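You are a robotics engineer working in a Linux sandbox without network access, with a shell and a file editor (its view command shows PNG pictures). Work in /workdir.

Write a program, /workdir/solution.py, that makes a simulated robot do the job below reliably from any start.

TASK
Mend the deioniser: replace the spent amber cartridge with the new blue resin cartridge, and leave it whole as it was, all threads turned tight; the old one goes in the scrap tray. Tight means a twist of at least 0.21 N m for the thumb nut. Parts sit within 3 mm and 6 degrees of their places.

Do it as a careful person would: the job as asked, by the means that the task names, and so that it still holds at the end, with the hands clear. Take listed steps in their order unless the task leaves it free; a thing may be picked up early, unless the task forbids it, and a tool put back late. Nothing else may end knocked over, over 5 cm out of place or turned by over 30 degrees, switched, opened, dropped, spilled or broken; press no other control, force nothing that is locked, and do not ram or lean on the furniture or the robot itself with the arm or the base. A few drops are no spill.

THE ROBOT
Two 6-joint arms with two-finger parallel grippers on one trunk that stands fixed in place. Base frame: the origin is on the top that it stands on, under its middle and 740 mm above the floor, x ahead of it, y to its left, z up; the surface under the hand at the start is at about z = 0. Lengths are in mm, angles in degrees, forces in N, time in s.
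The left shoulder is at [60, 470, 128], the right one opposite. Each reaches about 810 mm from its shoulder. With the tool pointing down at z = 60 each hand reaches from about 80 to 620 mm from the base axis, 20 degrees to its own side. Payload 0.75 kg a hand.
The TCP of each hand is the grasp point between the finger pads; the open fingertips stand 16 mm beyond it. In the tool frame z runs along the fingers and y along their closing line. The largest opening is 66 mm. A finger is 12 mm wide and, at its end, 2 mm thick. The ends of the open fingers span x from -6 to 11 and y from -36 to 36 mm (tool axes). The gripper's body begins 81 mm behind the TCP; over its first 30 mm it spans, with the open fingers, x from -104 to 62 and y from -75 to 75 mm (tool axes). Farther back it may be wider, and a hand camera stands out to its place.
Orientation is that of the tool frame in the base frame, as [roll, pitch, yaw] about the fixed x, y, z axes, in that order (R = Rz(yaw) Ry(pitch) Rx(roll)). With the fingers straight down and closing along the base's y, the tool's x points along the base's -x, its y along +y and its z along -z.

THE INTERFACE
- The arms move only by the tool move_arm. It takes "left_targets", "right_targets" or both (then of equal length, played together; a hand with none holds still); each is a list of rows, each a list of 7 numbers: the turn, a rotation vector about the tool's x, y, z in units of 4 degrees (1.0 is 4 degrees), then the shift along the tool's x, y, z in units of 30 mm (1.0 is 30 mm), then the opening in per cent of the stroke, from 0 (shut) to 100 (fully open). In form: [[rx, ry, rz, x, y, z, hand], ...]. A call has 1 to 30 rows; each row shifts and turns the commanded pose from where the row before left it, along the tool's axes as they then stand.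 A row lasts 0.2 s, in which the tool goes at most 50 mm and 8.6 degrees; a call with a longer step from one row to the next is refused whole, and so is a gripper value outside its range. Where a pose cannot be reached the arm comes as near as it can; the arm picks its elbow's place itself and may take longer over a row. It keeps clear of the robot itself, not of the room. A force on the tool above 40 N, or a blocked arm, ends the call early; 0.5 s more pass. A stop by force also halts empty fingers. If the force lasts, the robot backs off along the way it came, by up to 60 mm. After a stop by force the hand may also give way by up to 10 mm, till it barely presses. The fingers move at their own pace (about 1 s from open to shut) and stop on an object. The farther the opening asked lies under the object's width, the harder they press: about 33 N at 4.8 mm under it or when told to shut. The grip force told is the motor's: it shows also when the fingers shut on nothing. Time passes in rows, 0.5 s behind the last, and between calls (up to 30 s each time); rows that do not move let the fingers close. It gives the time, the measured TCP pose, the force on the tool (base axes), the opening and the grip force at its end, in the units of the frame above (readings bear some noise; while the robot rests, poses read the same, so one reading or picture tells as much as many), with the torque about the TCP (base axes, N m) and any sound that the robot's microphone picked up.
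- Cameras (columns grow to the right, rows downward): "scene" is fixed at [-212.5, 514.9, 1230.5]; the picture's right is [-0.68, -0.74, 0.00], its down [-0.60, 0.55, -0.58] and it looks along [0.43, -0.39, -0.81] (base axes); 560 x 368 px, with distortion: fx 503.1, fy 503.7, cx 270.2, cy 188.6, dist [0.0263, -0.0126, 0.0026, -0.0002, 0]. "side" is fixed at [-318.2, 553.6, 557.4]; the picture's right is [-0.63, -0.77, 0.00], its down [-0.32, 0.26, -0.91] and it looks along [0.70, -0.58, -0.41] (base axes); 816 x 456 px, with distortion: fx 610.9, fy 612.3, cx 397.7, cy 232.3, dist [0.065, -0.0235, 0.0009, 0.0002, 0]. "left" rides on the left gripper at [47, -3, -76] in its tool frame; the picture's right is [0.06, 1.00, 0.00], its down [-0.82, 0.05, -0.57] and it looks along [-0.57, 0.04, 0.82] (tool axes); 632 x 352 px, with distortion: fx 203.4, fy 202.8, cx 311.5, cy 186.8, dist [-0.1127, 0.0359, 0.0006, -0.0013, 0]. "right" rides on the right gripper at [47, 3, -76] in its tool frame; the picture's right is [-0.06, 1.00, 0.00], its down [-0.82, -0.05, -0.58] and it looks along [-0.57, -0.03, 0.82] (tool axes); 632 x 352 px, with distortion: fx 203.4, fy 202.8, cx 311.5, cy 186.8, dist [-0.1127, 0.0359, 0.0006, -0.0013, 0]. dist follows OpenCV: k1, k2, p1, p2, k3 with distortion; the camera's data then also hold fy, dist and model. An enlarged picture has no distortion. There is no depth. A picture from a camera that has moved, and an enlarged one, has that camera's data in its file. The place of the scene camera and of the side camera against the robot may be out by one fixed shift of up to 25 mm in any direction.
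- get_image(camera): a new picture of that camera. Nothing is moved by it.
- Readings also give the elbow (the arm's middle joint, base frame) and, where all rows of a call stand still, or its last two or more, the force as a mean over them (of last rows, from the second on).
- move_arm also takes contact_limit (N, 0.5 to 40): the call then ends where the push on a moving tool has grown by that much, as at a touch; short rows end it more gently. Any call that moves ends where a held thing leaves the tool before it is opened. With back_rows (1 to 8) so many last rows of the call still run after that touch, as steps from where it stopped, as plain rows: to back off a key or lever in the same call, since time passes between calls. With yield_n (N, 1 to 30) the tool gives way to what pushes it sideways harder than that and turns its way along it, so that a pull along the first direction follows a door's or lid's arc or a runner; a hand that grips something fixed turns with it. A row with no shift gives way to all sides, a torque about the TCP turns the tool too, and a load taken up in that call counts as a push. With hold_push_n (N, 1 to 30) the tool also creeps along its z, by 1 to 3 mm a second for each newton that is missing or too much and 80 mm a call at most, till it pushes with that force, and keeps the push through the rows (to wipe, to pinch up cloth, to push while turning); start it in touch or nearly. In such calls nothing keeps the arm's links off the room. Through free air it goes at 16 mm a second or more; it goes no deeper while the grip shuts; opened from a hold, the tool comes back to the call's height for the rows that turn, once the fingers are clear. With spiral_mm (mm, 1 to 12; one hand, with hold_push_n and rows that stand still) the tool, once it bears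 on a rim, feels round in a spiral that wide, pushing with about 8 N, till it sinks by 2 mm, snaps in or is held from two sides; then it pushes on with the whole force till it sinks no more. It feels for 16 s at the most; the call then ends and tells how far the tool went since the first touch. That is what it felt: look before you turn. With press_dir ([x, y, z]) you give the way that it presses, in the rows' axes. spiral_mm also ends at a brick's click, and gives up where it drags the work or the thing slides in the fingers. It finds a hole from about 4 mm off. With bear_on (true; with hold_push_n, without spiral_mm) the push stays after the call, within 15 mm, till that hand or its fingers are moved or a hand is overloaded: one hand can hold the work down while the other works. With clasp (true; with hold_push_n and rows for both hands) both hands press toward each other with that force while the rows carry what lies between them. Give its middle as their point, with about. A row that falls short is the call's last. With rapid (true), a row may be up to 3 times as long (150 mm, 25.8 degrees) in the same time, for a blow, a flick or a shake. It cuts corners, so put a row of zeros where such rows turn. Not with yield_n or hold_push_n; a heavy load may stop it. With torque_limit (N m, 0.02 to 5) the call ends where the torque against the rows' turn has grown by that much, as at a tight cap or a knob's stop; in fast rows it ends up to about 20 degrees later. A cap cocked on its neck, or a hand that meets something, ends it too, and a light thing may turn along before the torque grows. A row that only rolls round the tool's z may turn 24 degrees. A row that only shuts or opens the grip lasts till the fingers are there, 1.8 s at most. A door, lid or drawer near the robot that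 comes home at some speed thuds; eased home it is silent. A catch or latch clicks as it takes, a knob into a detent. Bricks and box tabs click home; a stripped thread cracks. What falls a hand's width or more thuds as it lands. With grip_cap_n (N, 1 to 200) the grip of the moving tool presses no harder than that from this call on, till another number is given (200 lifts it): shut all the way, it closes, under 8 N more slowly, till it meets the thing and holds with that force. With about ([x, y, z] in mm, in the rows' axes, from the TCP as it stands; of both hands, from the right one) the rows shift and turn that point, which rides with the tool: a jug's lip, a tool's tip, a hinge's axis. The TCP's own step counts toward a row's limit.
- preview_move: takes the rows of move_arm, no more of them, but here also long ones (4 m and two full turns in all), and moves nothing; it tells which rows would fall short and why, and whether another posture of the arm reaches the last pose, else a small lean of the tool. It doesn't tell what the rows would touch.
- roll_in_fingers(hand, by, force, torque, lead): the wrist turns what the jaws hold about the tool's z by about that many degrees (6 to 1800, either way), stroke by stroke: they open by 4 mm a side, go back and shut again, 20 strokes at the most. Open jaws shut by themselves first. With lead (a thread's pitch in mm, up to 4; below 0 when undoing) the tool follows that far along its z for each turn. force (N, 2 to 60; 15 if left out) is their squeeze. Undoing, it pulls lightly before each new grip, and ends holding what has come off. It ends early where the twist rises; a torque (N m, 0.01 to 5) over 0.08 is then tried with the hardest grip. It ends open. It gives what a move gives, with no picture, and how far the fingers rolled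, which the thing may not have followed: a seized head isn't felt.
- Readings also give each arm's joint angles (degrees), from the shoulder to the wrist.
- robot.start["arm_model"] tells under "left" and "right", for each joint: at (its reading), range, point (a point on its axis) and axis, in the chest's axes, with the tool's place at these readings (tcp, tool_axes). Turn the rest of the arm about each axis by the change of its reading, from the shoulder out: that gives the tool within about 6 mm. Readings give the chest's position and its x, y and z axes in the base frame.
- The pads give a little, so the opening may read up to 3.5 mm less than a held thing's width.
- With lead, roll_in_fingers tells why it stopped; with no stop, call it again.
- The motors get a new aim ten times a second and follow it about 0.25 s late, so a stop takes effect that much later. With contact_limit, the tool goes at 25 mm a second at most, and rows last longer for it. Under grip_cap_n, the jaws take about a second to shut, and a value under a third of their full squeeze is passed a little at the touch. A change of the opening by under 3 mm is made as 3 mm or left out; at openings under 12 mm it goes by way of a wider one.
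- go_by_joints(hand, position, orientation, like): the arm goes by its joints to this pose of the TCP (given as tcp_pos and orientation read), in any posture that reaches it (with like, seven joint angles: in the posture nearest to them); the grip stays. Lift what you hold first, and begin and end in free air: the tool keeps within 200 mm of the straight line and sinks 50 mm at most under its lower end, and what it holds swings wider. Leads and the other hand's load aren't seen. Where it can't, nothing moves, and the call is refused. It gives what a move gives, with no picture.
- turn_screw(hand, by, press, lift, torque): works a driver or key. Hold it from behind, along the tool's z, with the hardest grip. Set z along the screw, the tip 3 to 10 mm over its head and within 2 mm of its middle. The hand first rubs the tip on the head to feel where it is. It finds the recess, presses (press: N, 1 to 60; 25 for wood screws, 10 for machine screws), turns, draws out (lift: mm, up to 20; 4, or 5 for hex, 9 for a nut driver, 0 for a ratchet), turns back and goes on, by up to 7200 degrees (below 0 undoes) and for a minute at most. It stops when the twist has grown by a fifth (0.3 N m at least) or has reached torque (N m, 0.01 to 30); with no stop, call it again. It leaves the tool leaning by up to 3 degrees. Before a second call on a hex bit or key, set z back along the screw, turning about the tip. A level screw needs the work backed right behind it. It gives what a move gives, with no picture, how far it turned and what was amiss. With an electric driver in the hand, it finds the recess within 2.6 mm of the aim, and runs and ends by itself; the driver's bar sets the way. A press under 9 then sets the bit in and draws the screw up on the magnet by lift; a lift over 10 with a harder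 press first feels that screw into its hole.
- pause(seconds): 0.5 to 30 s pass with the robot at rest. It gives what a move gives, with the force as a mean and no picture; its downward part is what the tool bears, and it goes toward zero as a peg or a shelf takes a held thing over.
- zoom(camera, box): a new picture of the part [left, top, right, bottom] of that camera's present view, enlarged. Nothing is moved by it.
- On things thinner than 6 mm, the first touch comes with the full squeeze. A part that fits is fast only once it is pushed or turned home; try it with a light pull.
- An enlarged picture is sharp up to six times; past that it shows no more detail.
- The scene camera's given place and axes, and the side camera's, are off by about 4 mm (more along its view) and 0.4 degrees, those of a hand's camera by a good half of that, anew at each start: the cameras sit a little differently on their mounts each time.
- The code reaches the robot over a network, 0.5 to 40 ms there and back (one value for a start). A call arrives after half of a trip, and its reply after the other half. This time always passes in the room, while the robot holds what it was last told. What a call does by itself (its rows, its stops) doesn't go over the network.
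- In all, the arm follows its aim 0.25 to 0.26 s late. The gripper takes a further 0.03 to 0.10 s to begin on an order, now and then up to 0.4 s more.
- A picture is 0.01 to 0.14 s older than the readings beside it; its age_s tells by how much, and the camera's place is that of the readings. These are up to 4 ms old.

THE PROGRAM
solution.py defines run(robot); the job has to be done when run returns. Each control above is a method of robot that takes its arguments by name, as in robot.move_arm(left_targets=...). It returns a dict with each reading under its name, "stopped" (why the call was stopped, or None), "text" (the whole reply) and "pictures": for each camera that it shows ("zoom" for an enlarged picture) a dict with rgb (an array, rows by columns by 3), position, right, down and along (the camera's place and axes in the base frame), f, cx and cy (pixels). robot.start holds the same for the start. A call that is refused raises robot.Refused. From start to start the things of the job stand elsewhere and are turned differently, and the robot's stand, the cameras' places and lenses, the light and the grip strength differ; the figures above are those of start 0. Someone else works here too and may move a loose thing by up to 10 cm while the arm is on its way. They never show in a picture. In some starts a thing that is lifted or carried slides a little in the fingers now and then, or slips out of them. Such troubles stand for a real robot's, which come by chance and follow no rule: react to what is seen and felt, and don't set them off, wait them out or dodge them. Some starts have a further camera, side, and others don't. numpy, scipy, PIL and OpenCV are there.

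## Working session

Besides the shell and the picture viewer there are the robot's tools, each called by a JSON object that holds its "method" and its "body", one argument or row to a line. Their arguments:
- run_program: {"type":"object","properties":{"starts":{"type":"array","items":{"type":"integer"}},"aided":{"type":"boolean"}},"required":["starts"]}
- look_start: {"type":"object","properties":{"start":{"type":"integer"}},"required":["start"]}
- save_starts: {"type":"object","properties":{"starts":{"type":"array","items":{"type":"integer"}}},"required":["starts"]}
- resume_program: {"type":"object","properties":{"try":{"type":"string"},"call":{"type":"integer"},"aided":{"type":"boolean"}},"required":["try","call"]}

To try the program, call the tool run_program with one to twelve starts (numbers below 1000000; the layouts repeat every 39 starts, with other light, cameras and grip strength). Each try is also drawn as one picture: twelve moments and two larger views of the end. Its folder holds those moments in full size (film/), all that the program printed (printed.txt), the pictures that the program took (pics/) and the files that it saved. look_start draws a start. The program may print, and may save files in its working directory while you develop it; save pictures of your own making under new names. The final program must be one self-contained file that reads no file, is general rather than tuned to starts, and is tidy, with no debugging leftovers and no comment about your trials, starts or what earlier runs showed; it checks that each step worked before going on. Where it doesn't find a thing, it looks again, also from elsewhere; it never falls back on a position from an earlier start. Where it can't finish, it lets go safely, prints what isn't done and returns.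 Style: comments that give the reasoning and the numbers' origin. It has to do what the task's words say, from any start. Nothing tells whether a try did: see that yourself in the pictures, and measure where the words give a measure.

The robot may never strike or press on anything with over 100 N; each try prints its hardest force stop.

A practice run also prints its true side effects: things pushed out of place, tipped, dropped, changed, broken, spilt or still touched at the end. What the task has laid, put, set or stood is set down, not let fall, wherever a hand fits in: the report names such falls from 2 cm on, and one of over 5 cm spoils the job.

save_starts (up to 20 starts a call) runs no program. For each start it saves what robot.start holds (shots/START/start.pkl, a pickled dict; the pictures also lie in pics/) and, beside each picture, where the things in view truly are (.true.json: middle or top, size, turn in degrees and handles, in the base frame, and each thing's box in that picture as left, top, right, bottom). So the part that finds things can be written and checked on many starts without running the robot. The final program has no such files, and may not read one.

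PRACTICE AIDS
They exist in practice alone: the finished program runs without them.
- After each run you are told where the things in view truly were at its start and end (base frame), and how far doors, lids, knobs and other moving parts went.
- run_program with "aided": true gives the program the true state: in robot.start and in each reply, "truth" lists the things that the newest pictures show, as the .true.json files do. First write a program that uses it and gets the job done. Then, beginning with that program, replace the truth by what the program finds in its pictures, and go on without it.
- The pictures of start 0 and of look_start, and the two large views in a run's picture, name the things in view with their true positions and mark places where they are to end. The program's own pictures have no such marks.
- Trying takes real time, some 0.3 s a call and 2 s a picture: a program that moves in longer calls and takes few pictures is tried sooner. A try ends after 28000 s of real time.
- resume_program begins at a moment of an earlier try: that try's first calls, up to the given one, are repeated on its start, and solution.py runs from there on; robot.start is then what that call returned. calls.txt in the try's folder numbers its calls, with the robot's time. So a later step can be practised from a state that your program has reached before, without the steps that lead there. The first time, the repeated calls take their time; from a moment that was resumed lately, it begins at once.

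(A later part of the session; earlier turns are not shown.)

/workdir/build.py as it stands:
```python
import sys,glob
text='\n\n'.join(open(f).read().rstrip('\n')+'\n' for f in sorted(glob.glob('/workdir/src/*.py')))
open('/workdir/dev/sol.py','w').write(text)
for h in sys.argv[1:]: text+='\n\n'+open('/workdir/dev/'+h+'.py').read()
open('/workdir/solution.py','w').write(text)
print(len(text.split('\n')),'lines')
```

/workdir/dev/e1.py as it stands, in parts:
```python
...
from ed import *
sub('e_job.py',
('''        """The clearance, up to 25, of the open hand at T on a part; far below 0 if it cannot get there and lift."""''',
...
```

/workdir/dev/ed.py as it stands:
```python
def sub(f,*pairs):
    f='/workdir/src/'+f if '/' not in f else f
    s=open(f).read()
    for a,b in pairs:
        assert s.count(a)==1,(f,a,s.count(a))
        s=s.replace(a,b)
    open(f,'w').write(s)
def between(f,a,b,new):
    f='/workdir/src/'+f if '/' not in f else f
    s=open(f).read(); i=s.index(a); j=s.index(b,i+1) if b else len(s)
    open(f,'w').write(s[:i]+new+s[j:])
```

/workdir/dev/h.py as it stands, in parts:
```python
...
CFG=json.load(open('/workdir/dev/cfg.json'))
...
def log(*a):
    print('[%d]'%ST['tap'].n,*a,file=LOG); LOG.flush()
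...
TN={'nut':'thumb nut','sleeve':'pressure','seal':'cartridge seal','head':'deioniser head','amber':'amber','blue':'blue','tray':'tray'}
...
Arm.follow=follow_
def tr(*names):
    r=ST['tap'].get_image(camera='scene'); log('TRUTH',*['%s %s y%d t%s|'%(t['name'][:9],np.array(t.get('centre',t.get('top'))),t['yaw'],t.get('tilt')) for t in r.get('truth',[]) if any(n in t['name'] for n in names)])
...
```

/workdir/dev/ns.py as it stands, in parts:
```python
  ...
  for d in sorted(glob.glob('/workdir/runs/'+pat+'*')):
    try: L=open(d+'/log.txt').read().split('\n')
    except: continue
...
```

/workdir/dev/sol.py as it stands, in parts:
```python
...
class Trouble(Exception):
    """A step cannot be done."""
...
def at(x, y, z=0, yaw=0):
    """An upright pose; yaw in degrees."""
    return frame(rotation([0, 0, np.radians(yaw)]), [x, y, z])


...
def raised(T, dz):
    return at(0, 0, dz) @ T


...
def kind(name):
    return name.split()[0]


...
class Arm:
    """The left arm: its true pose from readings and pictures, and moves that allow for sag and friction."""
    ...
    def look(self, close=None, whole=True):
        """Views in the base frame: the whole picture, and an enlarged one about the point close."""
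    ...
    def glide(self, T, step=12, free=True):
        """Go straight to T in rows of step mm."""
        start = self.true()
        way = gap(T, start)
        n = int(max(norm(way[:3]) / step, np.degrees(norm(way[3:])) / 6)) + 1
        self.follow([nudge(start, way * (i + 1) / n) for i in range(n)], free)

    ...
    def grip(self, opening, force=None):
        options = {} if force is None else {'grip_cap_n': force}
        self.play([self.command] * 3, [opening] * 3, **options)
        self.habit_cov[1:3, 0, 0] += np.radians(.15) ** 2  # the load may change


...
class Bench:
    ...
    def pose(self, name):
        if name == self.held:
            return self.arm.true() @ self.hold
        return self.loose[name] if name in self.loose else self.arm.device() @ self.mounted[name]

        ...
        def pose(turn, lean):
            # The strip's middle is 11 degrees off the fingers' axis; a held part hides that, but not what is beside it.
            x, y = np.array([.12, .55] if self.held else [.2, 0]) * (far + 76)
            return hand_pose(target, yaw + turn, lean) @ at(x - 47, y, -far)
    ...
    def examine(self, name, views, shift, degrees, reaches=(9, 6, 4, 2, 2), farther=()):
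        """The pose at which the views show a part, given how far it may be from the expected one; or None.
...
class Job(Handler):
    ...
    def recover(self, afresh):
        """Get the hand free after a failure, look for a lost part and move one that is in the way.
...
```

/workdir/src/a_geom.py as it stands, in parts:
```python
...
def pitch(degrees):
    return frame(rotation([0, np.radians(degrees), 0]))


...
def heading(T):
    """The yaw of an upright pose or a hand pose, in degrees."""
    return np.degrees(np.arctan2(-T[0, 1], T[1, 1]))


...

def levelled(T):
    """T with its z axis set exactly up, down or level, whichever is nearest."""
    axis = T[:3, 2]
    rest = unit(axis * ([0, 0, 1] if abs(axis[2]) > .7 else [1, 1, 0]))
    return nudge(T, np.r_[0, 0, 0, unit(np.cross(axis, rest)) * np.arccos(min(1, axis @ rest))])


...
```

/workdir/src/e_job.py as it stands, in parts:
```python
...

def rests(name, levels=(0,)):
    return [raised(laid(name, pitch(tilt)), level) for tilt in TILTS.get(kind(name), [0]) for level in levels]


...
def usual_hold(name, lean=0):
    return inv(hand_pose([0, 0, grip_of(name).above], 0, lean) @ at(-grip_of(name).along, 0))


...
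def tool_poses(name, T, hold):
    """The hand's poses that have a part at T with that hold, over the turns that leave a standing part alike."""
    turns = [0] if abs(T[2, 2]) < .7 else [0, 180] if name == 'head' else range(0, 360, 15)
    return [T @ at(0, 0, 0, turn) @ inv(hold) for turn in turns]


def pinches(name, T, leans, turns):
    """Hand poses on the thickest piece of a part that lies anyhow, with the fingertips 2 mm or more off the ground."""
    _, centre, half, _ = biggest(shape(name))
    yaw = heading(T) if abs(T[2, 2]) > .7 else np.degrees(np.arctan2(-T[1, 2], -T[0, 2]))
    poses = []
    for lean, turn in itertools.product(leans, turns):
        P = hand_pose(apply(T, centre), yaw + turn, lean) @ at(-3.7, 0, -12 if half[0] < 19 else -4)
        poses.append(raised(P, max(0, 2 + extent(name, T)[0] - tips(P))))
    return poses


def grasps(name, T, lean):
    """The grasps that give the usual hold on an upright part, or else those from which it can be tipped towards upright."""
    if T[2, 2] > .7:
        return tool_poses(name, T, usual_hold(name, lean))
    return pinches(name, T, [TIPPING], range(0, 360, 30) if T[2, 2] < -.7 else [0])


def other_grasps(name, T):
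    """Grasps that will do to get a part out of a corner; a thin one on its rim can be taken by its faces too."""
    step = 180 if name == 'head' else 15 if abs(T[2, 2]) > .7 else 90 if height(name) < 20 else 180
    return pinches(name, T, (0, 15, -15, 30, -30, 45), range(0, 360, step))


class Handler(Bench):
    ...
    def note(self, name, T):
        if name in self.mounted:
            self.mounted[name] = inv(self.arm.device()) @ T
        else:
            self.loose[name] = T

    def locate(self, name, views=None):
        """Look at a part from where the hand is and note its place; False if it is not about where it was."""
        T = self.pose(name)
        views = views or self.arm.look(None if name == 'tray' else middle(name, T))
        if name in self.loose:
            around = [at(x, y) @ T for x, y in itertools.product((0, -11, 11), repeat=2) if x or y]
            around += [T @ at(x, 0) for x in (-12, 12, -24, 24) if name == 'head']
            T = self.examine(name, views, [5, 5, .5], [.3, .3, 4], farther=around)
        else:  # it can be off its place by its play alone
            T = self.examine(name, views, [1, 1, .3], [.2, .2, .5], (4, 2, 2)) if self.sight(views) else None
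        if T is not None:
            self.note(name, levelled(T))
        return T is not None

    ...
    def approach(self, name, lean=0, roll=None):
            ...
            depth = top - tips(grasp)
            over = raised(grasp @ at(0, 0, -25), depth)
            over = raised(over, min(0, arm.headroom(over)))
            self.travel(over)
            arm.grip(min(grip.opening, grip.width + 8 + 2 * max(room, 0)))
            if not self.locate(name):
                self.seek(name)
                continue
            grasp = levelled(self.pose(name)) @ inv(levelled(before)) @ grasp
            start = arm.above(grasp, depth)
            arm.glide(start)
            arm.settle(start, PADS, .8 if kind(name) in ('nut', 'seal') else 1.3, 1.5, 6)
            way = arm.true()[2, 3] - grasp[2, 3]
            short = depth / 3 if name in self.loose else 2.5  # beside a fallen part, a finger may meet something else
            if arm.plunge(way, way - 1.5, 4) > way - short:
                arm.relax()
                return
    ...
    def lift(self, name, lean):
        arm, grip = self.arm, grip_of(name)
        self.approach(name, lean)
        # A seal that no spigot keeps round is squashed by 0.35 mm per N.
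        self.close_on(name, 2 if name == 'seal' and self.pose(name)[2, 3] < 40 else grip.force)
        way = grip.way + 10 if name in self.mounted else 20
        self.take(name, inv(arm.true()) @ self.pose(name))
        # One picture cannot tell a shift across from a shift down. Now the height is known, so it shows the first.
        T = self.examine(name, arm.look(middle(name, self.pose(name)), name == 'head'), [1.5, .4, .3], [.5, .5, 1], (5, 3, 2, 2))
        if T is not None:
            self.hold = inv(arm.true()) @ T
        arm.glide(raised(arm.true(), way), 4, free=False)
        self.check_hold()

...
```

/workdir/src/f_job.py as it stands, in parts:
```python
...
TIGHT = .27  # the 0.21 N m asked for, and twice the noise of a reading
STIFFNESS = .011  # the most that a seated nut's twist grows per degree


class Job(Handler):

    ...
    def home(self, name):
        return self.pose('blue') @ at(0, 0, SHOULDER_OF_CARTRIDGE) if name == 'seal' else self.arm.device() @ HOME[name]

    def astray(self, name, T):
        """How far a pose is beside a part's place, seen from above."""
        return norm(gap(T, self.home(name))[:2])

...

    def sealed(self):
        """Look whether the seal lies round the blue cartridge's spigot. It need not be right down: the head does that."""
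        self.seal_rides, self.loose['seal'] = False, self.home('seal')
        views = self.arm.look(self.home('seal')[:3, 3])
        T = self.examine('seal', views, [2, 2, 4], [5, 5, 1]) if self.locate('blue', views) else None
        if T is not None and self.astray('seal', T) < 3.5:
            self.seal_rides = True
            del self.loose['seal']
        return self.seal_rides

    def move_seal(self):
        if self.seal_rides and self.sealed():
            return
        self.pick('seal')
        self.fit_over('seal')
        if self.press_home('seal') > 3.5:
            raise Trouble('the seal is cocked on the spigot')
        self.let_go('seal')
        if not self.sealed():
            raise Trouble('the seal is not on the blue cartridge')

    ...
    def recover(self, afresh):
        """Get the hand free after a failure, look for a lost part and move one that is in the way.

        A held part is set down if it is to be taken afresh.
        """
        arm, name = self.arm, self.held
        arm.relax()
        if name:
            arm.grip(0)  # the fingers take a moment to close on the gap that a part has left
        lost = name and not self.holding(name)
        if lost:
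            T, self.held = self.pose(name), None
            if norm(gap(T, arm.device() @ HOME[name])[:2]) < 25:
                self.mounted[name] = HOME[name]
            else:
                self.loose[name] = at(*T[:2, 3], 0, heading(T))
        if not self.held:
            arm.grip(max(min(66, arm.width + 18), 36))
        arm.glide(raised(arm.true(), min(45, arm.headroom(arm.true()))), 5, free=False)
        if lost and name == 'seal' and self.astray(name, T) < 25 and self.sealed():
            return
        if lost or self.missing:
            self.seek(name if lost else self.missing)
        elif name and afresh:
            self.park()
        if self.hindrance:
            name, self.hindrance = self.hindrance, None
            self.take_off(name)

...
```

```bash
cd /workdir && sed -n 300,400p runs/084_start1008/calls.txt | tr '\n' ';'; echo; ls runs/084_start1008/pics/*.png | xargs -n1 basename | tr '\n' ' '; cat mont.py; cat runs/084_start1008/printed.txt | head -3
```

```text
300 418.3 s move_arm;301 419.9 s move_arm;302 420.6 s move_arm;303 420.6 s zoom;304 422.6 s move_arm;305 422.6 s zoom;306 425.2 s move_arm;307 425.2 s get_image;308 425.2 s zoom;309 426.6 s move_arm;310 428.0 s move_arm;311 429.3 s move_arm;312 430.6 s move_arm;313 432.0 s move_arm;314 433.3 s move_arm;315 434.6 s move_arm;316 435.9 s move_arm;317 437.3 s move_arm;318 438.6 s move_arm;319 439.9 s move_arm;320 441.3 s move_arm;321 442.9 s move_arm;322 443.7 s move_arm;323 444.8 s move_arm;324 446.3 s move_arm;325 448.9 s move_arm;326 448.9 s get_image;327 448.9 s zoom;328 451.6 s move_arm;329 451.6 s get_image;330 451.7 s zoom;331 456.9 s move_arm;332 456.9 s get_image;333 457.0 s zoom;334 457.4 s zoom;335 465.0 s move_arm;336 466.7 s move_arm;337 466.7 s get_image;338 466.9 s zoom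;339 473.6 s move_arm;340 473.7 s get_image;341 475.7 s move_arm;342 475.7 s get_image;343 478.1 s move_arm;344 478.1 s get_image;345 478.2 s zoom;346 480.3 s move_arm;347 480.3 s get_image;348 480.4 s zoom;349 484.1 s move_arm;350 484.1 s get_image;351 484.2 s zoom;352 487.9 s move_arm;353 487.9 s get_image;354 493.5 s move_arm;355 493.5 s get_image;356 497.5 s move_arm;357 497.5 s get_image;358 502.9 s move_arm;359 502.9 s get_image;360 506.2 s move_arm;361 506.2 s get_image;362 506.3 s zoom;363 508.6 s move_arm;364 508.6 s get_image;365 508.6 s zoom;366 509.4 s move_arm;367 510.8 s move_arm;368 513.1 s move_arm;369 515.5 s move_arm;370 515.5 s get_image;371 520.4 s move_arm;372 520.4 s get_image;373 520.5 s zoom;374 520.9 s zoom;375 528.5 s move_arm;376 530.4 s move_arm;377 530.4 s get_image;378 530.6 s zoom;379 535.3 s move_arm;380 535.3 s get_image;381 535.3 s zoom;382 538.6 s move_arm;383 538.7 s get_image;384 540.7 s move_arm;385 540.8 s get_image;386 543.1 s move_arm;387 543.1 s get_image;388 545.0 s move_arm;389 545.0 s get_image;390 545.1 s zoom;391 548.6 s move_arm;392 548.6 s get_image;393 553.8 s move_arm;394 553.9 s get_image;395 557.8 s move_arm;396 557.9 s get_image;397 563.3 s move_arm;398 563.3 s get_image;399 566.2 s move_arm;400 566.2 s get_image;
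000_left.png 000_right.png 000_scene.png 000_side.png 003_left.png 004_zoom.png 007_left.png 008_zoom.png 010_left.png 012_left.png 015_left.png 017_left.png 018_scene.png 019_side.png 022_left.png 025_left.png 029_left.png 030_zoom.png 131_zoom.png 133_zoom.png 146_left.png 147_zoom.png 240_zoom.png 242_zoom.png 254_left.png 255_zoom.png 264_zoom.png 266_zoom.png 268_zoom.png 279_left.png 280_zoom.png 289_zoom.png 292_zoom.png 295_zoom.png 307_left.png 308_zoom.png 318_left.png 319_zoom.png 321_left.png 322_zoom.png 324_left.png 325_zoom.png 334_left.png 335_zoom.png 344_zoom.png 346_zoom.png 348_left.png 349_zoom.png 368_left.png 369_zoom.png 371_left.png 372_zoom.png 374_left.png 375_zoom.png 376_zoom.png 380_left.png 381_zoom.png 383_left.png 385_left.png 387_left.png 388_zoom.png 390_left.png 391_zoom.png 393_left.png 394_zoom.png 396_left.png 399_left.png 401_left.png 403_left.png 405_left.png 406_zoom.png 408_left.png 409_zoom.png 414_left.png 417_left.png 418_zoom.png 419_zoom.png 422_left.png 423_zoom.png 425_left.png 426_zoom.png 428_left.png 430_left.png 432_left.png 434_left.png 435_zoom.png 438_left.png 440_left.png 442_left.png 444_left.png 446_left.png 447_zoom.png 448_zoom.png 453_left.png 456_left.png 457_zoom.png 458_zoom.png 461_left.png 462_zoom.png 464_left.png 466_left.png 468_left.png 469_zoom.png 471_left.png 472_zoom.png 474_left.png 475_zoom.png 478_left.png 480_left.png 482_left.png 484_left.png 486_left.png 487_zoom.png 488_zoom.png 493_left.png 496_left.png 497_zoom.png 498_zoom.png 501_left.png 502_zoom.png 504_left.png 505_zoom.png 507_left.png 509_left.png 511_left.png 512_zoom.png 514_left.png 515_zoom.png 517_left.png 519_left.png 522_left.png 524_left.png 526_left.png 527_zoom.png 529_left.png 530_zoom.png 535_left.png 536_zoom.png 537_zoom.png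 539_left.png 540_zoom.png 541_zoom.png 544_left.png 545_zoom.png 548_left.png 549_zoom.png 551_left.png 553_left.png 555_left.png 557_left.png 558_zoom.png 560_left.png 562_left.png 564_left.png 566_left.png 568_left.png 569_zoom.png 571_left.png 572_zoom.png import sys,pickle,numpy as np,cv2
cam=sys.argv[1]; ss=[int(a) for a in sys.argv[3:]]
ims=[]
for s in ss:
    st=pickle.load(open(f'shots/{s}/start.pkl','rb'))
    if cam not in st['pictures']: continue
    im=st['pictures'][cam]['rgb'][:,:,::-1].copy()
    cv2.putText(im,f'{s} {im.shape[1]}x{im.shape[0]}',(5,20),0,0.7,(0,0,255),2)
    c=np.zeros((400,640,3),np.uint8); k=min(640/im.shape[1],400/im.shape[0]); im=cv2.resize(im,None,fx=k,fy=k)
    c[:im.shape[0],:im.shape[1]]=im[:400,:640]; ims.append(c)
while len(ims)%3: ims.append(np.zeros_like(ims[0]))
cv2.imwrite(sys.argv[2],np.vstack([np.hstack(ims[i:i+3]) for i in range(0,len(ims),3)]))
Trying to move the seal to the blue cartridge: stopped in row 4 (left hand): the held thing left the tool; the commanded pose is now the measured one.
Trying to move the seal to the blue cartridge: the seal was not found again.
Trying to move the seal to the blue cartridge: the seal was not found again.
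```

```bash
cd /workdir && python - <<'E'
import cv2,numpy as np,glob,os
fs=['348_left','349_zoom','368_left','369_zoom','371_left','372_zoom','374_left','375_zoom','376_zoom','380_left','381_zoom','383_left']
ims=[]
for f in fs:
    im=cv2.imread(f'runs/084_start1008/pics/{f}.png'); im=cv2.resize(im,(560,312)); cv2.putText(im,f,(5,20),0,.7,(0,0,255),2); ims.append(im)
cv2.imwrite('v/m.png',np.vstack([np.hstack(ims[i:i+3]) for i in range(0,len(ims),3)]))
E
```

```text
(no output)
```

View /workdir/v/m.png

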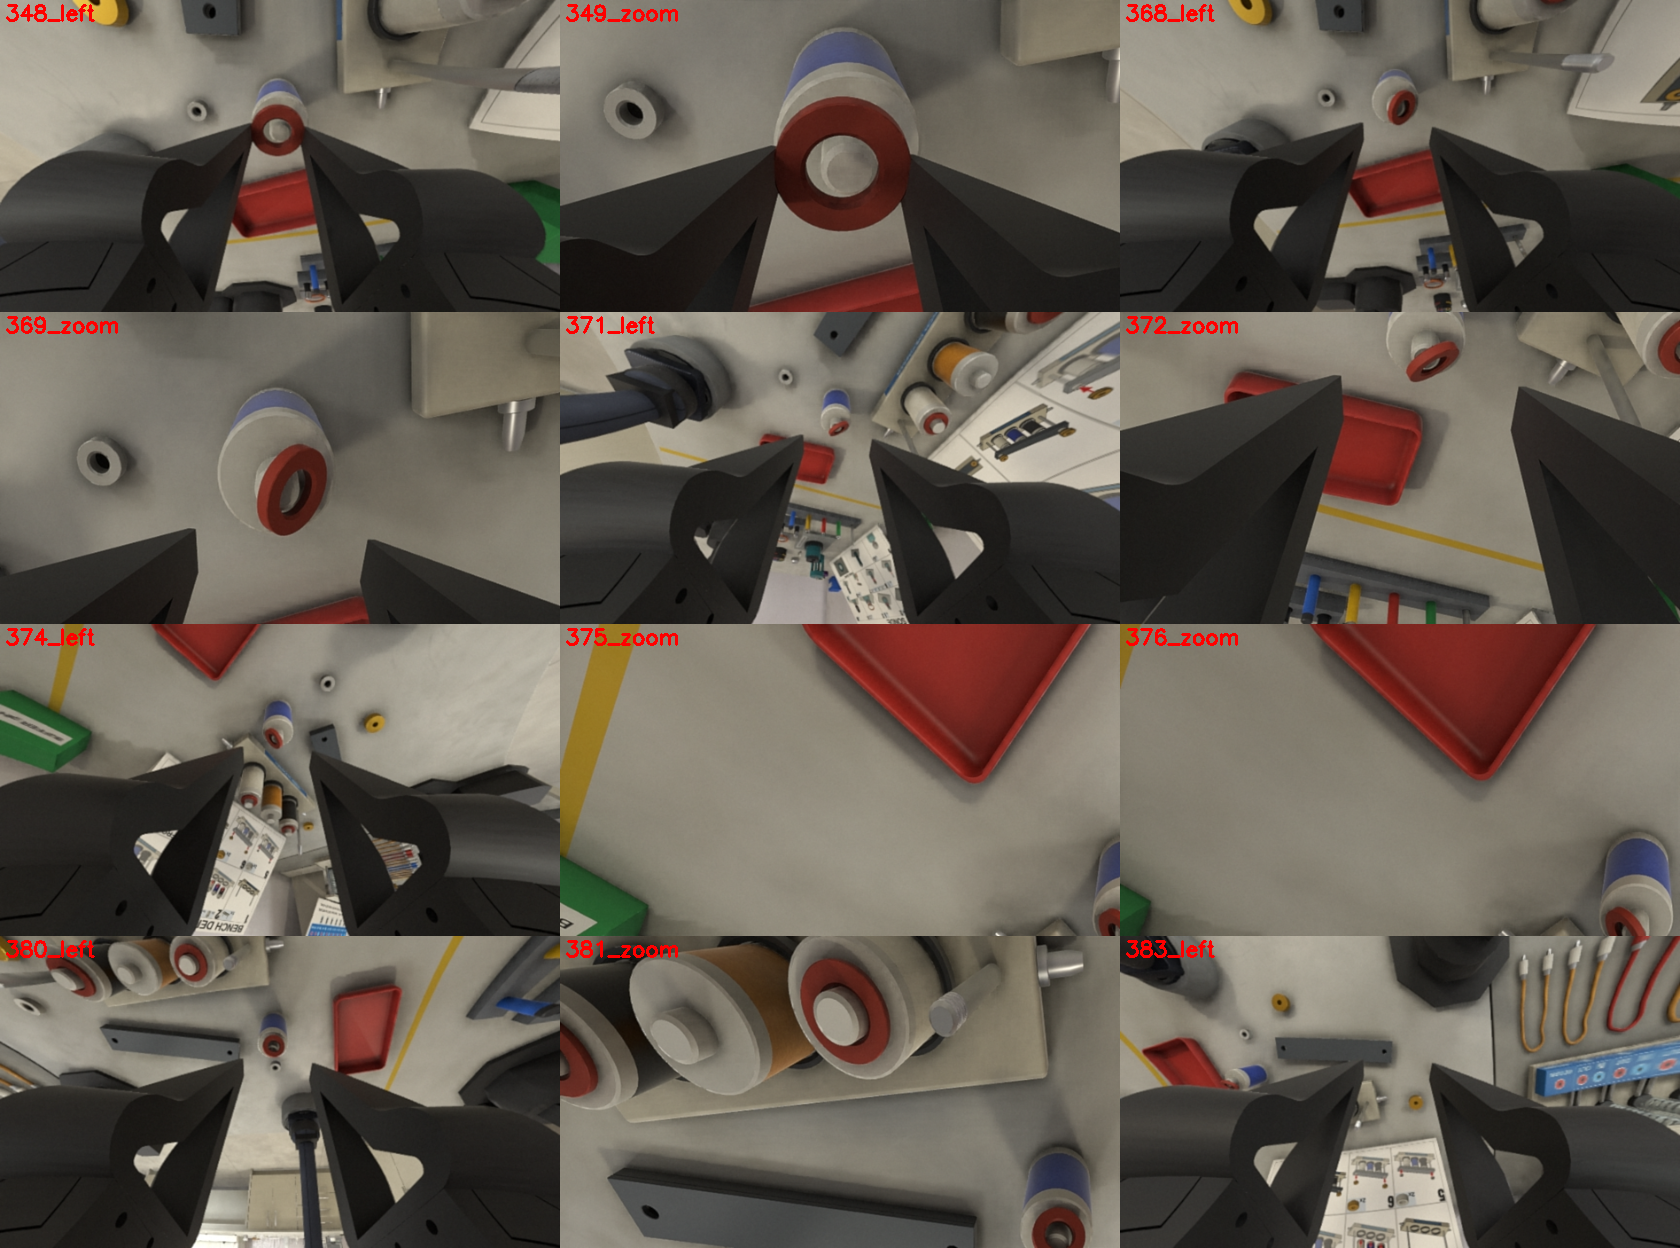

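```bash
cd /workdir && for f in runs/*/log.txt; do grep -H "XX .*left the tool" $f | sed 's/runs\///; s/\/log.txt//; s/Trouble.*row/row/; s/(left hand).*//' ; done | cut -c1-170; ls -d runs/* | wc -l; for f in runs/*/printed.txt; do grep -H "left the tool" $f | cut -c1-110; done | wc -l
```

```text
057_start26:[107] XX g take_off park set_down g travel follow_ follow g send <run_path>.row 6 
061_start44:[411] XX g put_on fit_over g travel follow_ follow g send <run_path>.row 11 
064_start65:[366] XX g put_on fit_over g travel follow_ follow g send <run_path>.row 7 
064_start66:[598] XX g run_down fit_over g travel follow_ follow g send <run_path>.row 19 
064_start67:[252] XX g take_off pick lift glide follow_ follow g send <run_path>.row 6 
072_start65:[367] XX g put_on fit_over g travel follow_ follow g send <run_path>.row 7 
074_start106:[540] XX g run_down fit_over g travel follow_ follow g send <run_path>.row 13 
074_start107:[367] XX g scrap g travel follow_ follow g send <run_path>.row 7 
074_start107:[621] XX g run_down fit_over g travel follow_ follow g send <run_path>.row 16 
075_start116:[263] XX g take_off pick lift glide follow_ follow g send <run_path>.row 11 
075_start119:[605] XX g run_down pick lift glide follow_ follow g send <run_path>.row 6 
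083_start257:[106] XX g take_off park set_down g travel follow_ follow g send <run_path>.row 1 
207
17
```

```bash
cd /workdir && cp solution.py dev/bak/solution_084.py && echo '{"draw":0,"last":7,"q":2}' > dev/cfg.json && python build.py h
```

```text
1981 lines
```

{"method": "run_program", "body": {
  "starts": [1008],
  "aided": true
}}

```text
start 1008: the program ran to its end; ended at 430 s after 321 calls; force stops 0; side effects: none; picture: runs/085_start1008/film.png
truly, at the start (base frame, mm): deioniser base middle [316.0, 161.0, 67.0], turned -91.0 degrees; carbon cartridge middle [316.0, 219.0, 64.0], turned -91.0 degrees; blue resin cartridge middle [211.0, 44.0, 42.0], turned -170.0 degrees; fine filter cartridge middle [315.0, 103.0, 64.0], turned -91.0 degrees; deioniser head middle [316.0, 161.0, 105.0], turned -91.0 degrees; pressure sleeve middle [317.0, 261.0, 118.0], turned -91.0 degrees; pressure sleeve middle [315.0, 61.0, 118.0], turned -91.0 degrees; thumb nut middle [317.0, 261.0, 131.0], turned -91.0 degrees; thumb nut middle [315.0, 61.0, 131.0], turned -91.0 degrees; spent amber cartridge middle [316.0, 161.0, 64.0], turned -91.0 degrees; spent tray top [182.0, -98.0, 4.0], turned -83.0 degrees; scrap tray middle [182.0, -98.0, 12.0], turned -83.0 degrees; leaflet middle [531.0, 181.0, 133.0], turned -92.0 degrees; turbidity probe middle [265.0, -285.0, 37.0], turned -90.0 degrees; acidity probe middle [310.0, -285.0, 37.0], turned -90.0 degrees; oxygen probe middle [220.0, -285.0, 37.0], turned -90.0 degrees
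truly, at the end (base frame, mm): deioniser base middle [315.0, 161.0, 67.0], turned -90.0 degrees; carbon cartridge middle [315.0, 219.0, 64.0], turned -90.0 degrees; cartridge seal middle [315.0, 219.0, 95.0], turned -90.0 degrees; blue resin cartridge middle [211.0, 43.0, 42.0], turned -170.0 degrees; cartridge seal middle [211.0, 44.0, 73.0], turned -105.0 degrees; fine filter cartridge middle [314.0, 103.0, 64.0], turned -90.0 degrees; cartridge seal middle [314.0, 103.0, 95.0], turned -90.0 degrees; deioniser head middle [199.0, 222.0, 8.0], turned -104.0 degrees; pressure sleeve middle [280.0, 387.0, 5.0], turned -75.0 degrees; pressure sleeve middle [128.0, 51.0, 5.0], turned -180.0 degrees; thumb nut middle [354.0, 372.0, 8.0], turned 180.0 degrees; thumb nut middle [93.0, 149.0, 8.0], turned 131.0 degrees; spent amber cartridge middle [315.0, 161.0, 64.0], turned -90.0 degrees; spent tray top [182.0, -98.0, 4.0], turned -83.0 degrees; scrap tray middle [182.0, -98.0, 12.0], turned -83.0 degrees; battery middle [248.0, -355.0, 30.0], turned -90.0 degrees
1@21 2@114 3@208 4@229 5@253 6@280 7@321 real 383 s cpu 22
```

```bash
cd /workdir && sed -n '/STEP 6/,$p' runs/085_start1008/log.txt | cut -c1-230
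```

```text
[280] == STEP 6 move_seal
[281]  travel [317.8 164.2 144.4] roll 139 r 400 err [ 2.9  0.8 -1.3  0.1  0.2  0.1]
[284]    sight [-0.1 -0.4  0.2 -0.   0.  -0. ] sc 0.94/999 L0.94 True 
[284]    ex seal [ 0.1  0.   0.   0.   0.  -0. ] sc 0.97/123 L0.93 
[291]    settle False 6 [ 0.2  0.1 -1.1] [ 0.1 -0.4 -0.1] 
[293]    plunge 10.4 of 9.6 n2 Fz -0.1 z 110.2
[295]    grip 0 18 w 26.4 16.3 dev [ -3.7   0.4 110.4]
[297]    ex seal [-0.1  0.3  0.1  0.   0.   0. ] sc 0.97/69 L0.89 
[298]       send dev [  0.8   1.4 117. ] F [-0.4 -0.7 -3.3] -3.3 lag [0.06, -0.82, -0.05, -0.08, 0.03, 0.13] q [49.74, 10.58, 94.44, -0.39, 76.59, 138.0]
[299]    ex seal [-0.  -0.   0.1  0.3  0.  -0. ] sc 0.74/51 L0.58 
[299]   hold seal [ 3.3  0.  18.3] [0.2 0.5] True
[300]       send dev [ 120.9 -106.4  100.5] F [0.1 0.6 1.4] 1.4 lag [-0.28, 0.65, 0.96, 0.22, -0.41, -0.23] q [70.47, 20.47, 83.17, -0.48, 77.7, 144.34]
[300]  travel [210.2  45.4 118.3] roll 145 r 450 err [-0.4  1.4 -0.5 -0.   0.2  0.2]
[302]    ex seal [ 0.  -0.   0.1  0.1 -0.  -0. ] sc 0.89/90 L0.83 
[302]   hold seal [ 3.3 -0.  18.2] [0.3 0.5] True
[302]    ex blue [ 3.3 -3.3  0.   0.1 -0.1  0. ] sc 0.76/211 L0.59 
[303]       send dev [ 120.3 -101.9   90.4] F [ 0.7 -2.8  1.2] 1.2 lag [-0.21, -0.09, 0.61, 0.61, -0.29, -0.48] q [69.95, 20.48, 85.17, -0.57, 74.76, 143.96]
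[304]       send dev [ 119.1 -100.5   89.7] F [-1.2  1.1  2.1] 2.1 lag [0.01, 0.79, -0.2, 0.44, 0.38, 0.26] q [69.93, 20.44, 85.37, -1.01, 74.65, 143.16]
[305]       send dev [ 119.3 -101.    89.3] F [ 1.  -2.  -0.2] -0.2 lag [0.04, -0.06, 0.01, 0.26, 0.01, 0.2] q [69.89, 20.5, 85.36, -0.78, 74.64, 143.06]
[306]       send dev [ 119.4 -101.5   89.4] F [ 0.8 -2.7  0. ] 0.0 lag [0.01, 0.03, -0.03, 0.33, 0.02, 0.34] q [69.88, 20.47, 85.39, -0.64, 74.62, 142.51]
[307]       send dev [ 119.8 -102.4   89.2] F [ 0.1 -3.3 -0.4] -0.4 lag [-0.03, -0.05, 0.04, 0.22, -0.03, 0.3] q [69.91, 20.52, 85.35, -0.41, 74.65, 142.68]
[307]    settle True 4 [ 0.1  0.3 -0.1] [-0.2  0.2  1.3] terr [ 0.3 -2.8 -0.7]
[308]       send dev [ 119.2 -102.5   85.3] F [-0.6  2.3  0.8] 0.8 lag [-0.01, 0.71, 0.02, 0.07, -0.1, -0.13] q [69.92, 21.02, 85.33, -0.48, 74.75, 142.81]
[309]       send dev [ 120.7 -102.    83.6] F [-0.7 -0.3  2.4] 2.4 lag [-0.04, 0.83, -0.02, 0.11, 0.42, -0.17] q [69.95, 21.22, 85.36, -0.52, 74.23, 142.85]
[310]       send dev [ 119.1 -102.2   80. ] F [-1.2  2.2  0.4] 0.4 lag [0.02, 0.69, -0.01, 0.07, 0.09, -0.11] q [69.89, 21.68, 85.36, -0.48, 74.56, 142.79]
[311]       send dev [ 119.5 -102.3   78.6] F [0.5 0.3 2.8] 2.8 lag [-0.01, 0.96, -0.2, 0.09, 0.47, -0.15] q [69.92, 21.73, 85.55, -0.5, 74.18, 142.83]
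[312]       send dev [ 117.7 -103.    74.1] F [-1.3  3.6 -0.2] -0.2 lag [0.01, 0.61, -0.25, 0.03, 0.14, -0.13] q [69.9, 22.27, 85.59, -0.45, 74.51, 142.81]
[312]    plunge 15.0 of 12.1 n5 Fz -0.2 z 92.3
[313]       send dev [ 118.1 -102.6   70.8] F [-0.3  1.3  1.8] 1.8 lag [-0.03, 0.67, -0.01, 0.13, 0.26, -0.07] q [69.93, 22.69, 85.6, -0.57, 74.25, 142.88]
[314]       send dev [ 118.3 -102.6   70.6] F [-1.5  2.3  4.5] 4.5 lag [-0.07, 0.98, -0.03, 0.21, 0.36, -0.13] q [69.97, 22.7, 85.62, -0.65, 74.16, 142.95]
[315]       send dev [ 118.9 -102.5   70.4] F [-1.6  0.4  7.2] 7.2 lag [-0.05, 1.25, 0.02, 0.14, 0.44, -0.1] q [69.96, 22.75, 85.58, -0.59, 74.07, 142.91]
[316]       send dev [ 118.8 -102.4   70.2] F [-2.4  5.2  9.9] 9.9 lag [-0.0, 1.53, 0.04, 0.06, 0.4, -0.12] q [69.9, 22.79, 85.55, -0.51, 74.12, 142.93]
[316]    plunge 3.9 of 8.0 n4 Fz 9.9 z 88.4
[316]   press_home 0.1
[317]       send dev [ 118.8 -102.2   70.3] F [ 0.5 -2.6  1.6] 1.6 lag [0.02, -0.02, 0.06, 0.01, -0.03, 0.12] q [69.89, 22.82, 85.5, -0.51, 74.15, 142.82]
[321]    ex blue [-0.  -0.2  0.1  0.1 -0.   0. ] sc 0.81/327 L0.71 
[321]    ex seal [ 0.1 -0.6  2.5  1.5  0.3 -0. ] sc 0.97/138 L0.92 
```

```bash
cd /workdir && cat dev/ed.py dev/lv.sh && python - <<'E'
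s=open('dev/h.py').read()
s=s.replace("def tr(*names):","""_settle=Arm.settle
def settle_(s,T,point,*a,**k):
    j=ST['job']; d=CFG.get('fumble')
    if d and j.held==d[0][0] and sys._getframe(1).f_code.co_name=='fit_over':
        name,dx,dy,dz=d.pop(0); T=raised(T@at(dx,dy),dz); s.glide(T); _settle(s,T,point,1,5,3)
        s.grip(min(66,s.width+10)); s.grip(0); log('FUMBLED',name,dx,dy,dz); ST['fumbled']=True
        tr(TN[kind(name)],'blue' if name=='seal' else 'base'); raise Trouble('dropped on purpose')
    return _settle(s,T,point,*a,**k)
Arm.settle=settle_
def attempt_(self,text,step,*args):
    count=0
    while count<6:
        try:
            if count: self.recover(count>1)
            step(*args); return True
        except (Trouble,self.arm.robot.Refused,np.linalg.LinAlgError) as trouble:
            print(f'Trying to {text}: {trouble}.'); log('XXX',trouble)
            if ST.pop('fumbled',0): count=0
        count+=1
    return False
if CFG.get('fumble'): Job.attempt=attempt_
def tr(*names):""")
open('dev/h.py','w').write(s)
E
cat runs/083_start118/printed.txt; ls runs | grep 083
```

```text
def sub(f,*pairs):
    f='/workdir/src/'+f if '/' not in f else f
    s=open(f).read()
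    for a,b in pairs:
        assert s.count(a)==1,(f,a,s.count(a))
        s=s.replace(a,b)
    open(f,'w').write(s)
def between(f,a,b,new):
    f='/workdir/src/'+f if '/' not in f else f
    s=open(f).read(); i=s.index(a); j=s.index(b,i+1) if b else len(s)
    open(f,'w').write(s[:i]+new+s[j:])
#!/bin/bash
# lv.sh run from to [exclude-regex]
awk -v a=$2 -v b=$3 '{n=substr($1,2)+0; if ($1 ~ /^\[/) on=(n>=a && n<=b); if(on) print}' /workdir/runs/$1/log.txt | sed 's/  */ /g; s/\[ /[/g; s/ \]/]/g; s/-0\. /0 /g; s/\. / /g; s/\.\]/]/g' | grep -Ev "${4:-^$}" | cut -c1-170
1@20 2@112 3@212 4@235 5@260 6@284 7@315 8@341 9@372 10@374 11@412 12@447 13@484 14@576 15@681 16@731 17@733 real 873 s cpu 49
083_start118
083_start205
083_start220
083_start235
083_start241
083_start257
083_start260
083_start272
083_start277
083_start283
083_start286
083_start289
```

```bash
cd /workdir && python - <<'E'
import sys; sys.path.insert(0,'dev')
from ed import *
sub('a_geom.py',('''def levelled(T):
    """T with its z axis set exactly up, down or level, whichever is nearest."""
''','''def cocked(T):
    """Whether the z axis of T is more than 12 degrees from both upright and level."""
    return .2 < abs(T[2, 2]) < .978


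def levelled(T):
    """T with its z axis set exactly up, down or level, whichever is nearest."""
'''))
sub('e_job.py',
('''def rests(name, levels=(0,)):
''','''def at_rest(T):
    """A part that is not cocked against another is taken to stand or lie exactly."""
    return T if cocked(T) else levelled(T)


def rests(name, levels=(0,)):
'''),
('''    yaw = heading(T) if abs(T[2, 2]) > .7 else''','''    yaw = heading(T) if abs(T[2, 2]) > .7 and not cocked(T) else'''),
('''    if T[2, 2] > .7:
        return tool_poses(name, T, usual_hold(name, lean))
''','''    if cocked(T):  # by its level diameter
        return pinches(name, T, [0], (0, 180))
    if T[2, 2] > .7:
        return tool_poses(name, T, usual_hold(name, lean))
'''),
('''    step = 180 if name == 'head' else''','''    step = 180 if name == 'head' or cocked(T) else'''),
('''            self.note(name, levelled(T))''','''            self.note(name, at_rest(T))'''),
('''grasp = levelled(self.pose(name)) @ inv(levelled(before)) @ grasp''','''grasp = at_rest(self.pose(name)) @ inv(at_rest(before)) @ grasp'''),
('''2 if name == 'seal' and self.pose(name)[2, 3] < 40 else''','''2 if name == 'seal' and name in self.loose else'''))
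between('f_job.py','    def sealed(self):','    def move_seal(self):','''    def sealed(self):
        """Look whether the seal lies round the blue cartridge's spigot. It need not be right down: the head does that.

        If it hangs on the spigot's edge instead, it is noted there.
        """
        self.seal_rides, self.loose['seal'] = False, self.home('seal')
        views, T = self.arm.look(self.home('seal')[:3, 3]), None
        if self.locate('blue', views):
            hanging = [self.home('seal') @ at(0, 0, 0, turn) @ P for turn in range(0, 360, 30) for P in HANGING]
            T = self.examine('seal', views, [2, 2, 4], [6, 6, 1], farther=hanging)
        if T is not None and cocked(T):
            self.loose['seal'] = T
        elif T is not None and self.astray('seal', T) < 3.5:
            self.seal_rides = True
            del self.loose['seal']
        return self.seal_rides

''')
sub('f_job.py',('''STIFFNESS = .011  # the most that a seated nut's twist grows per degree
''','''STIFFNESS = .011  # the most that a seated nut's twist grows per degree
# How the seal can hang on the spigot's edge, seen from its place: jammed, or with its rim on the shoulder.
HANGING = [at(0, 0, 10) @ pitch(25), at(3.5, 0, 9.5) @ pitch(45)]
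'''),
('''        if lost and name == 'seal' and self.astray(name, T) < 25 and self.sealed():
''','''        if lost and name == 'seal' and self.astray(name, T) < 25 and (self.sealed() or cocked(self.pose(name))):
'''))
E
cat > dev/cfg.json <<'E'
{"draw":1,"resume":"085_start1008/step06.pkl","last":7,"fumble":[["seal",4,2,0],["seal",-2,3,0],["seal",0,-2,0],["seal",-6,0,3]]}
E
python build.py h
```

```text
2023 lines
```

{"method": "resume_program", "body": {
  "try": "085_start1008",
  "call": 280,
  "aided": true
}}

```text
start 1008: the program ran to its end; ended at 547 s after 137 calls; force stops 0; side effects: none; picture: runs/086_start1008/film.png
truly, at the start (base frame, mm): deioniser base middle [316.0, 161.0, 67.0], turned -91.0 degrees; carbon cartridge middle [316.0, 219.0, 64.0], turned -91.0 degrees; blue resin cartridge middle [211.0, 44.0, 42.0], turned -170.0 degrees; fine filter cartridge middle [315.0, 103.0, 64.0], turned -91.0 degrees; deioniser head middle [316.0, 161.0, 105.0], turned -91.0 degrees; pressure sleeve middle [317.0, 261.0, 118.0], turned -91.0 degrees; pressure sleeve middle [315.0, 61.0, 118.0], turned -91.0 degrees; thumb nut middle [317.0, 261.0, 131.0], turned -91.0 degrees; thumb nut middle [315.0, 61.0, 131.0], turned -91.0 degrees; spent amber cartridge middle [316.0, 161.0, 64.0], turned -91.0 degrees; spent tray top [182.0, -98.0, 4.0], turned -83.0 degrees; scrap tray middle [182.0, -98.0, 12.0], turned -83.0 degrees; leaflet middle [531.0, 181.0, 133.0], turned -92.0 degrees; turbidity probe middle [265.0, -285.0, 37.0], turned -90.0 degrees; acidity probe middle [310.0, -285.0, 37.0], turned -90.0 degrees; oxygen probe middle [220.0, -285.0, 37.0], turned -90.0 degrees
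truly, at the end (base frame, mm): deioniser base middle [315.0, 161.0, 67.0], turned -90.0 degrees; carbon cartridge middle [315.0, 219.0, 64.0], turned -90.0 degrees; cartridge seal middle [315.0, 219.0, 95.0], turned -90.0 degrees; blue resin cartridge middle [210.0, 42.0, 42.0], turned -174.0 degrees; cartridge seal middle [209.0, 42.0, 81.0], turned 66.0 degrees; fine filter cartridge middle [314.0, 103.0, 64.0], turned -90.0 degrees; cartridge seal middle [314.0, 103.0, 95.0], turned -90.0 degrees; deioniser head middle [199.0, 222.0, 8.0], turned -104.0 degrees; pressure sleeve middle [280.0, 387.0, 5.0], turned -75.0 degrees; pressure sleeve middle [128.0, 51.0, 5.0], turned -180.0 degrees; thumb nut middle [354.0, 372.0, 8.0], turned 180.0 degrees; thumb nut middle [93.0, 149.0, 8.0], turned 131.0 degrees; spent amber cartridge middle [315.0, 162.0, 64.0], turned -90.0 degrees; spent tray top [182.0, -98.0, 4.0], turned -83.0 degrees; scrap tray middle [182.0, -98.0, 12.0], turned -83.0 degrees; battery middle [248.0, -355.0, 30.0], turned -90.0 degrees
Trying to move the seal to the blue cartridge: dropped on purpose.
Trying to move the seal to the blue cartridge: dropped on purpose.
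Trying to move the seal to the blue cartridge: dropped on purpose.
7@417 real 109 s cpu 15
```

```bash
cd /workdir && dev/lv.sh 086_start1008 300 500 "send dev|settle|plunge" | cut -c1-210; ls runs/086_start1008/*exseal*.jpg | tr '\n' ' '
```

```text
[303] grip 0 None w 5.9 16.4 dev [119.6 -103.8 106.9]
[303] FUMBLED seal 4 2 0
[304] TRUTH cartridge [315 219 95] y-90 t0| blue resi [207 45 44] y-176 t6| cartridge [202 48 83] y-138 t40| cartridge [314 103 95] y-90 t0|
[305] TRUTH deioniser [315 161 67] y-90 t0| carbon ca [315 219 64] y-90 t0| cartridge [315 219 95] y-90 t0| blue resi [207 45 44] y-176 t6| cartridge [202 48 83] y-138 t4
[305] XXX dropped on purpose
[307] grip 0 None w 5.9 16.8 dev [120.3 -103.2 108.5]
[311] ex blue [-1.6 -0.7 0.1 0.1 -0.1 0] sc 0.77/242 L0.71 
[311] ex seal [0.3 0.8 1.6 -7.2 -0.9 -0.2] sc 0.85/105 L0.80 of 25 first 0.26 total [-4.7 -0.1 11.2]
[312] travel [210.4 42.2 141.8] roll 63 r 453 err [-1 1.9 -1 0.2 0.2 -0.1]
[315] ex seal [0.1 -0.1 0 0 0 -1.2] sc 0.94/119 L0.88 
[320] grip 0 2 w 27.6 3.9 dev [121 -105.2 93.7]
[322] ex seal [0.7 -0.1 0.1 0 0 -0.1] sc 0.95/72 L0.87 
[324] ex seal [0 0 0 0 0.1 -0] sc 0.96/73 L0.92 
[324] hold seal [1.8 0 12.4] [41.2 -0.3] True
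[325] travel [294.2 446.1 27.3] roll 5 r 235 err [-1.6 3.5 0.6 0.9 0.3 -0]
[326] ex seal [0.5 0 0.4 -0.1 -0.3 -0] sc 1.00/73 L0.96 
[326] hold seal [1.8 0 11.7] [41.4 -0.2] True
[332] travel [294.9 445.1 52.4] roll 1 r 236 err [2.3 0 0.6 0.2 0 -0.4]
[335] ex seal [-0.5 -0.2 0.1 0 0 -0] sc 0.94/121 L0.89 
[341] grip 0 2 w 26.0 1.5 dev [-281.8 -25.7 19]
[343] ex seal [1.4 0 0.1 0 0 -0] sc 0.96/74 L0.90 
[345] ex seal [0 0 0.8 0 -0.2 0] sc 0.97/71 L0.90 
[345] hold seal [4.7 0.1 18] [-0.7 -0.4] True
[346] travel [211.8 41.4 118.1] roll -4 r 454 err [-1.8 -1.9 -0.5 -0.4 0.6 0.1]
[348] ex seal [-0.2 -0.1 -0.3 0 0 0] sc 0.85/92 L0.80 
[348] hold seal [4.7 -0.1 18.3] [-0.6 -0.4] True
[348] ex blue [0.2 -1.1 0 -0.1 -0.1 0] sc 0.89/242 L0.84 
[354] grip 0 None w 7.4 2.6 dev [127.4 -100.8 106.9]
[354] FUMBLED seal -2 3 0
[355] TRUTH cartridge [315 219 95] y-90 t0| blue resi [213 44 43] y-174 t5| cartridge [219 45 83] y-178 t37| cartridge [314 103 95] y-90 t0|
[356] TRUTH deioniser [315 161 67] y-90 t0| carbon ca [315 219 64] y-90 t0| cartridge [315 219 95] y-90 t0| blue resi [213 44 43] y-174 t5| cartridge [219 45 83] y-178 t3
[356] XXX dropped on purpose
[358] grip 0 None w 7.4 2.4 dev [127.7 -101 106.9]
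[362] ex blue [0.7 0 0 -0.1 0 -0] sc 0.83/249 L0.77 
[362] ex seal [-1.6 -0.2 0.5 4.7 2.4 -0.1] sc 0.99/123 L0.96 of 25 first 0.20 total [2.6 -0.1 10.2]
[363] travel [220 40.1 140.9] roll 65 r 458 err [1 0.4 0.3 0.3 -0.2 0.3]
[366] ex seal [0 -0.1 0 0 0 -1.1] sc 0.99/138 L0.97 
[372] grip 0 2 w 27.0 2.8 dev [121.4 -95.7 94.2]
[374] ex seal [0.1 0 0 0 0 -0.1] sc 1.00/67 L0.77 
[376] ex seal [0 0 0.5 0.1 0.3 -0.1] sc 1.00/66 L0.75 
[376] hold seal [5.8 0.1 13.6] [-42.6 -0.1] True
[378] travel [72.4 234.4 33.4] roll -47 r 235 err [-3.3 1.3 -0.1 -0.1 0.6 -0.6]
[379] ex seal [-0.2 -0.1 -0.2 0 -0.2 -0] sc 1.00/67 L0.94 
[379] hold seal [5.8 0 13.9] [-42.7 -0.3] True
[385] travel [69.9 223.1 52.4] roll -25 r 247 err [-3.1 -4.6 2.9 -1.1 0.7 -0.3]
[388] ex seal [-0.1 1.2 0.2 0 0 -0] sc 0.99/133 L0.96 
[396] grip 0 2 w 26.7 2.0 dev [-59.9 -248.9 18.5]
[398] ex seal [-0.3 -0.3 0 0 0 0] sc 0.96/73 L0.90 
[400] ex seal [-0.1 0.1 -0.3 -0.4 0.2 -0] sc 0.95/73 L0.91 
[400] hold seal [4.4 -0.3 18.6] [0 0.6] True
[401] travel [212.8 40.2 118.7] roll -19 r 456 err [3.1 0.4 -3.4 0.5 -0.1 0.6]
[403] ex seal [-0.1 0 -0.6 -0.4 0 -0] sc 0.93/104 L0.90 
[403] hold seal [4.4 -0.4 19.2] [0.4 0.6] True
[403] ex blue [-0.2 -0.3 0 -0.2 -0.1 -0] sc 0.89/246 L0.82 
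[407] grip 0 None w 0.0 0.0 dev [127 -103 109.1]
[407] FUMBLED seal 0 -2 0
[408] TRUTH cartridge [315 219 95] y-90 t0| blue resi [204 43 44] y-173 t8| cartridge [197 44 83] y69 t35| cartridge [314 103 95] y-90 t0|
[409] TRUTH deioniser [315 161 67] y-90 t0| carbon ca [315 219 64] y-90 t0| cartridge [315 219 95] y-90 t0| blue resi [204 43 44] y-173 t8| cartridge [197 44 83] y69 t35|
[409] XXX dropped on purpose
[411] grip 0 None w 0.0 0.1 dev [127.6 -103.7 109.3]
[415] ex blue [-0.3 0.5 0 -0.1 -0.1 0] sc 0.77/230 L0.69 
[415] ex seal [-1 0.3 3.3 -1 0.1 -0] sc 0.72/73 L0.55 
[417] ex blue [0 0.1 0 -0.1 -0.1 0] sc 0.77/228 L0.69 
[417] ex seal [-0.7 0 3.3 -1 0.1 -0] sc 0.71/72 L0.55 
runs/086_start1008/f0284_exseal.jpg runs/086_start1008/f0291_exseal.jpg runs/086_start1008/f0293_exseal.jpg runs/086_start1008/f0296_exseal.jpg runs/086_start1008/f0311_exseal.jpg runs/086_start1008/f0315_exseal.jpg runs/086_start1008/f0322_exseal.jpg runs/086_start1008/f0324_exseal.jpg runs/086_start1008/f0326_exseal.jpg runs/086_start1008/f0335_exseal.jpg runs/086_start1008/f0343_exseal.jpg runs/086_start1008/f0345_exseal.jpg runs/086_start1008/f0348_exseal.jpg runs/086_start1008/f0362_exseal.jpg runs/086_start1008/f0366_exseal.jpg runs/086_start1008/f0374_exseal.jpg runs/086_start1008/f0376_exseal.jpg runs/086_start1008/f0379_exseal.jpg runs/086_start1008/f0388_exseal.jpg runs/086_start1008/f0398_exseal.jpg runs/086_start1008/f0400_exseal.jpg runs/086_start1008/f0403_exseal.jpg runs/086_start1008/f0415_exseal.jpg runs/086_start1008/f0417_exseal.jpg 
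```

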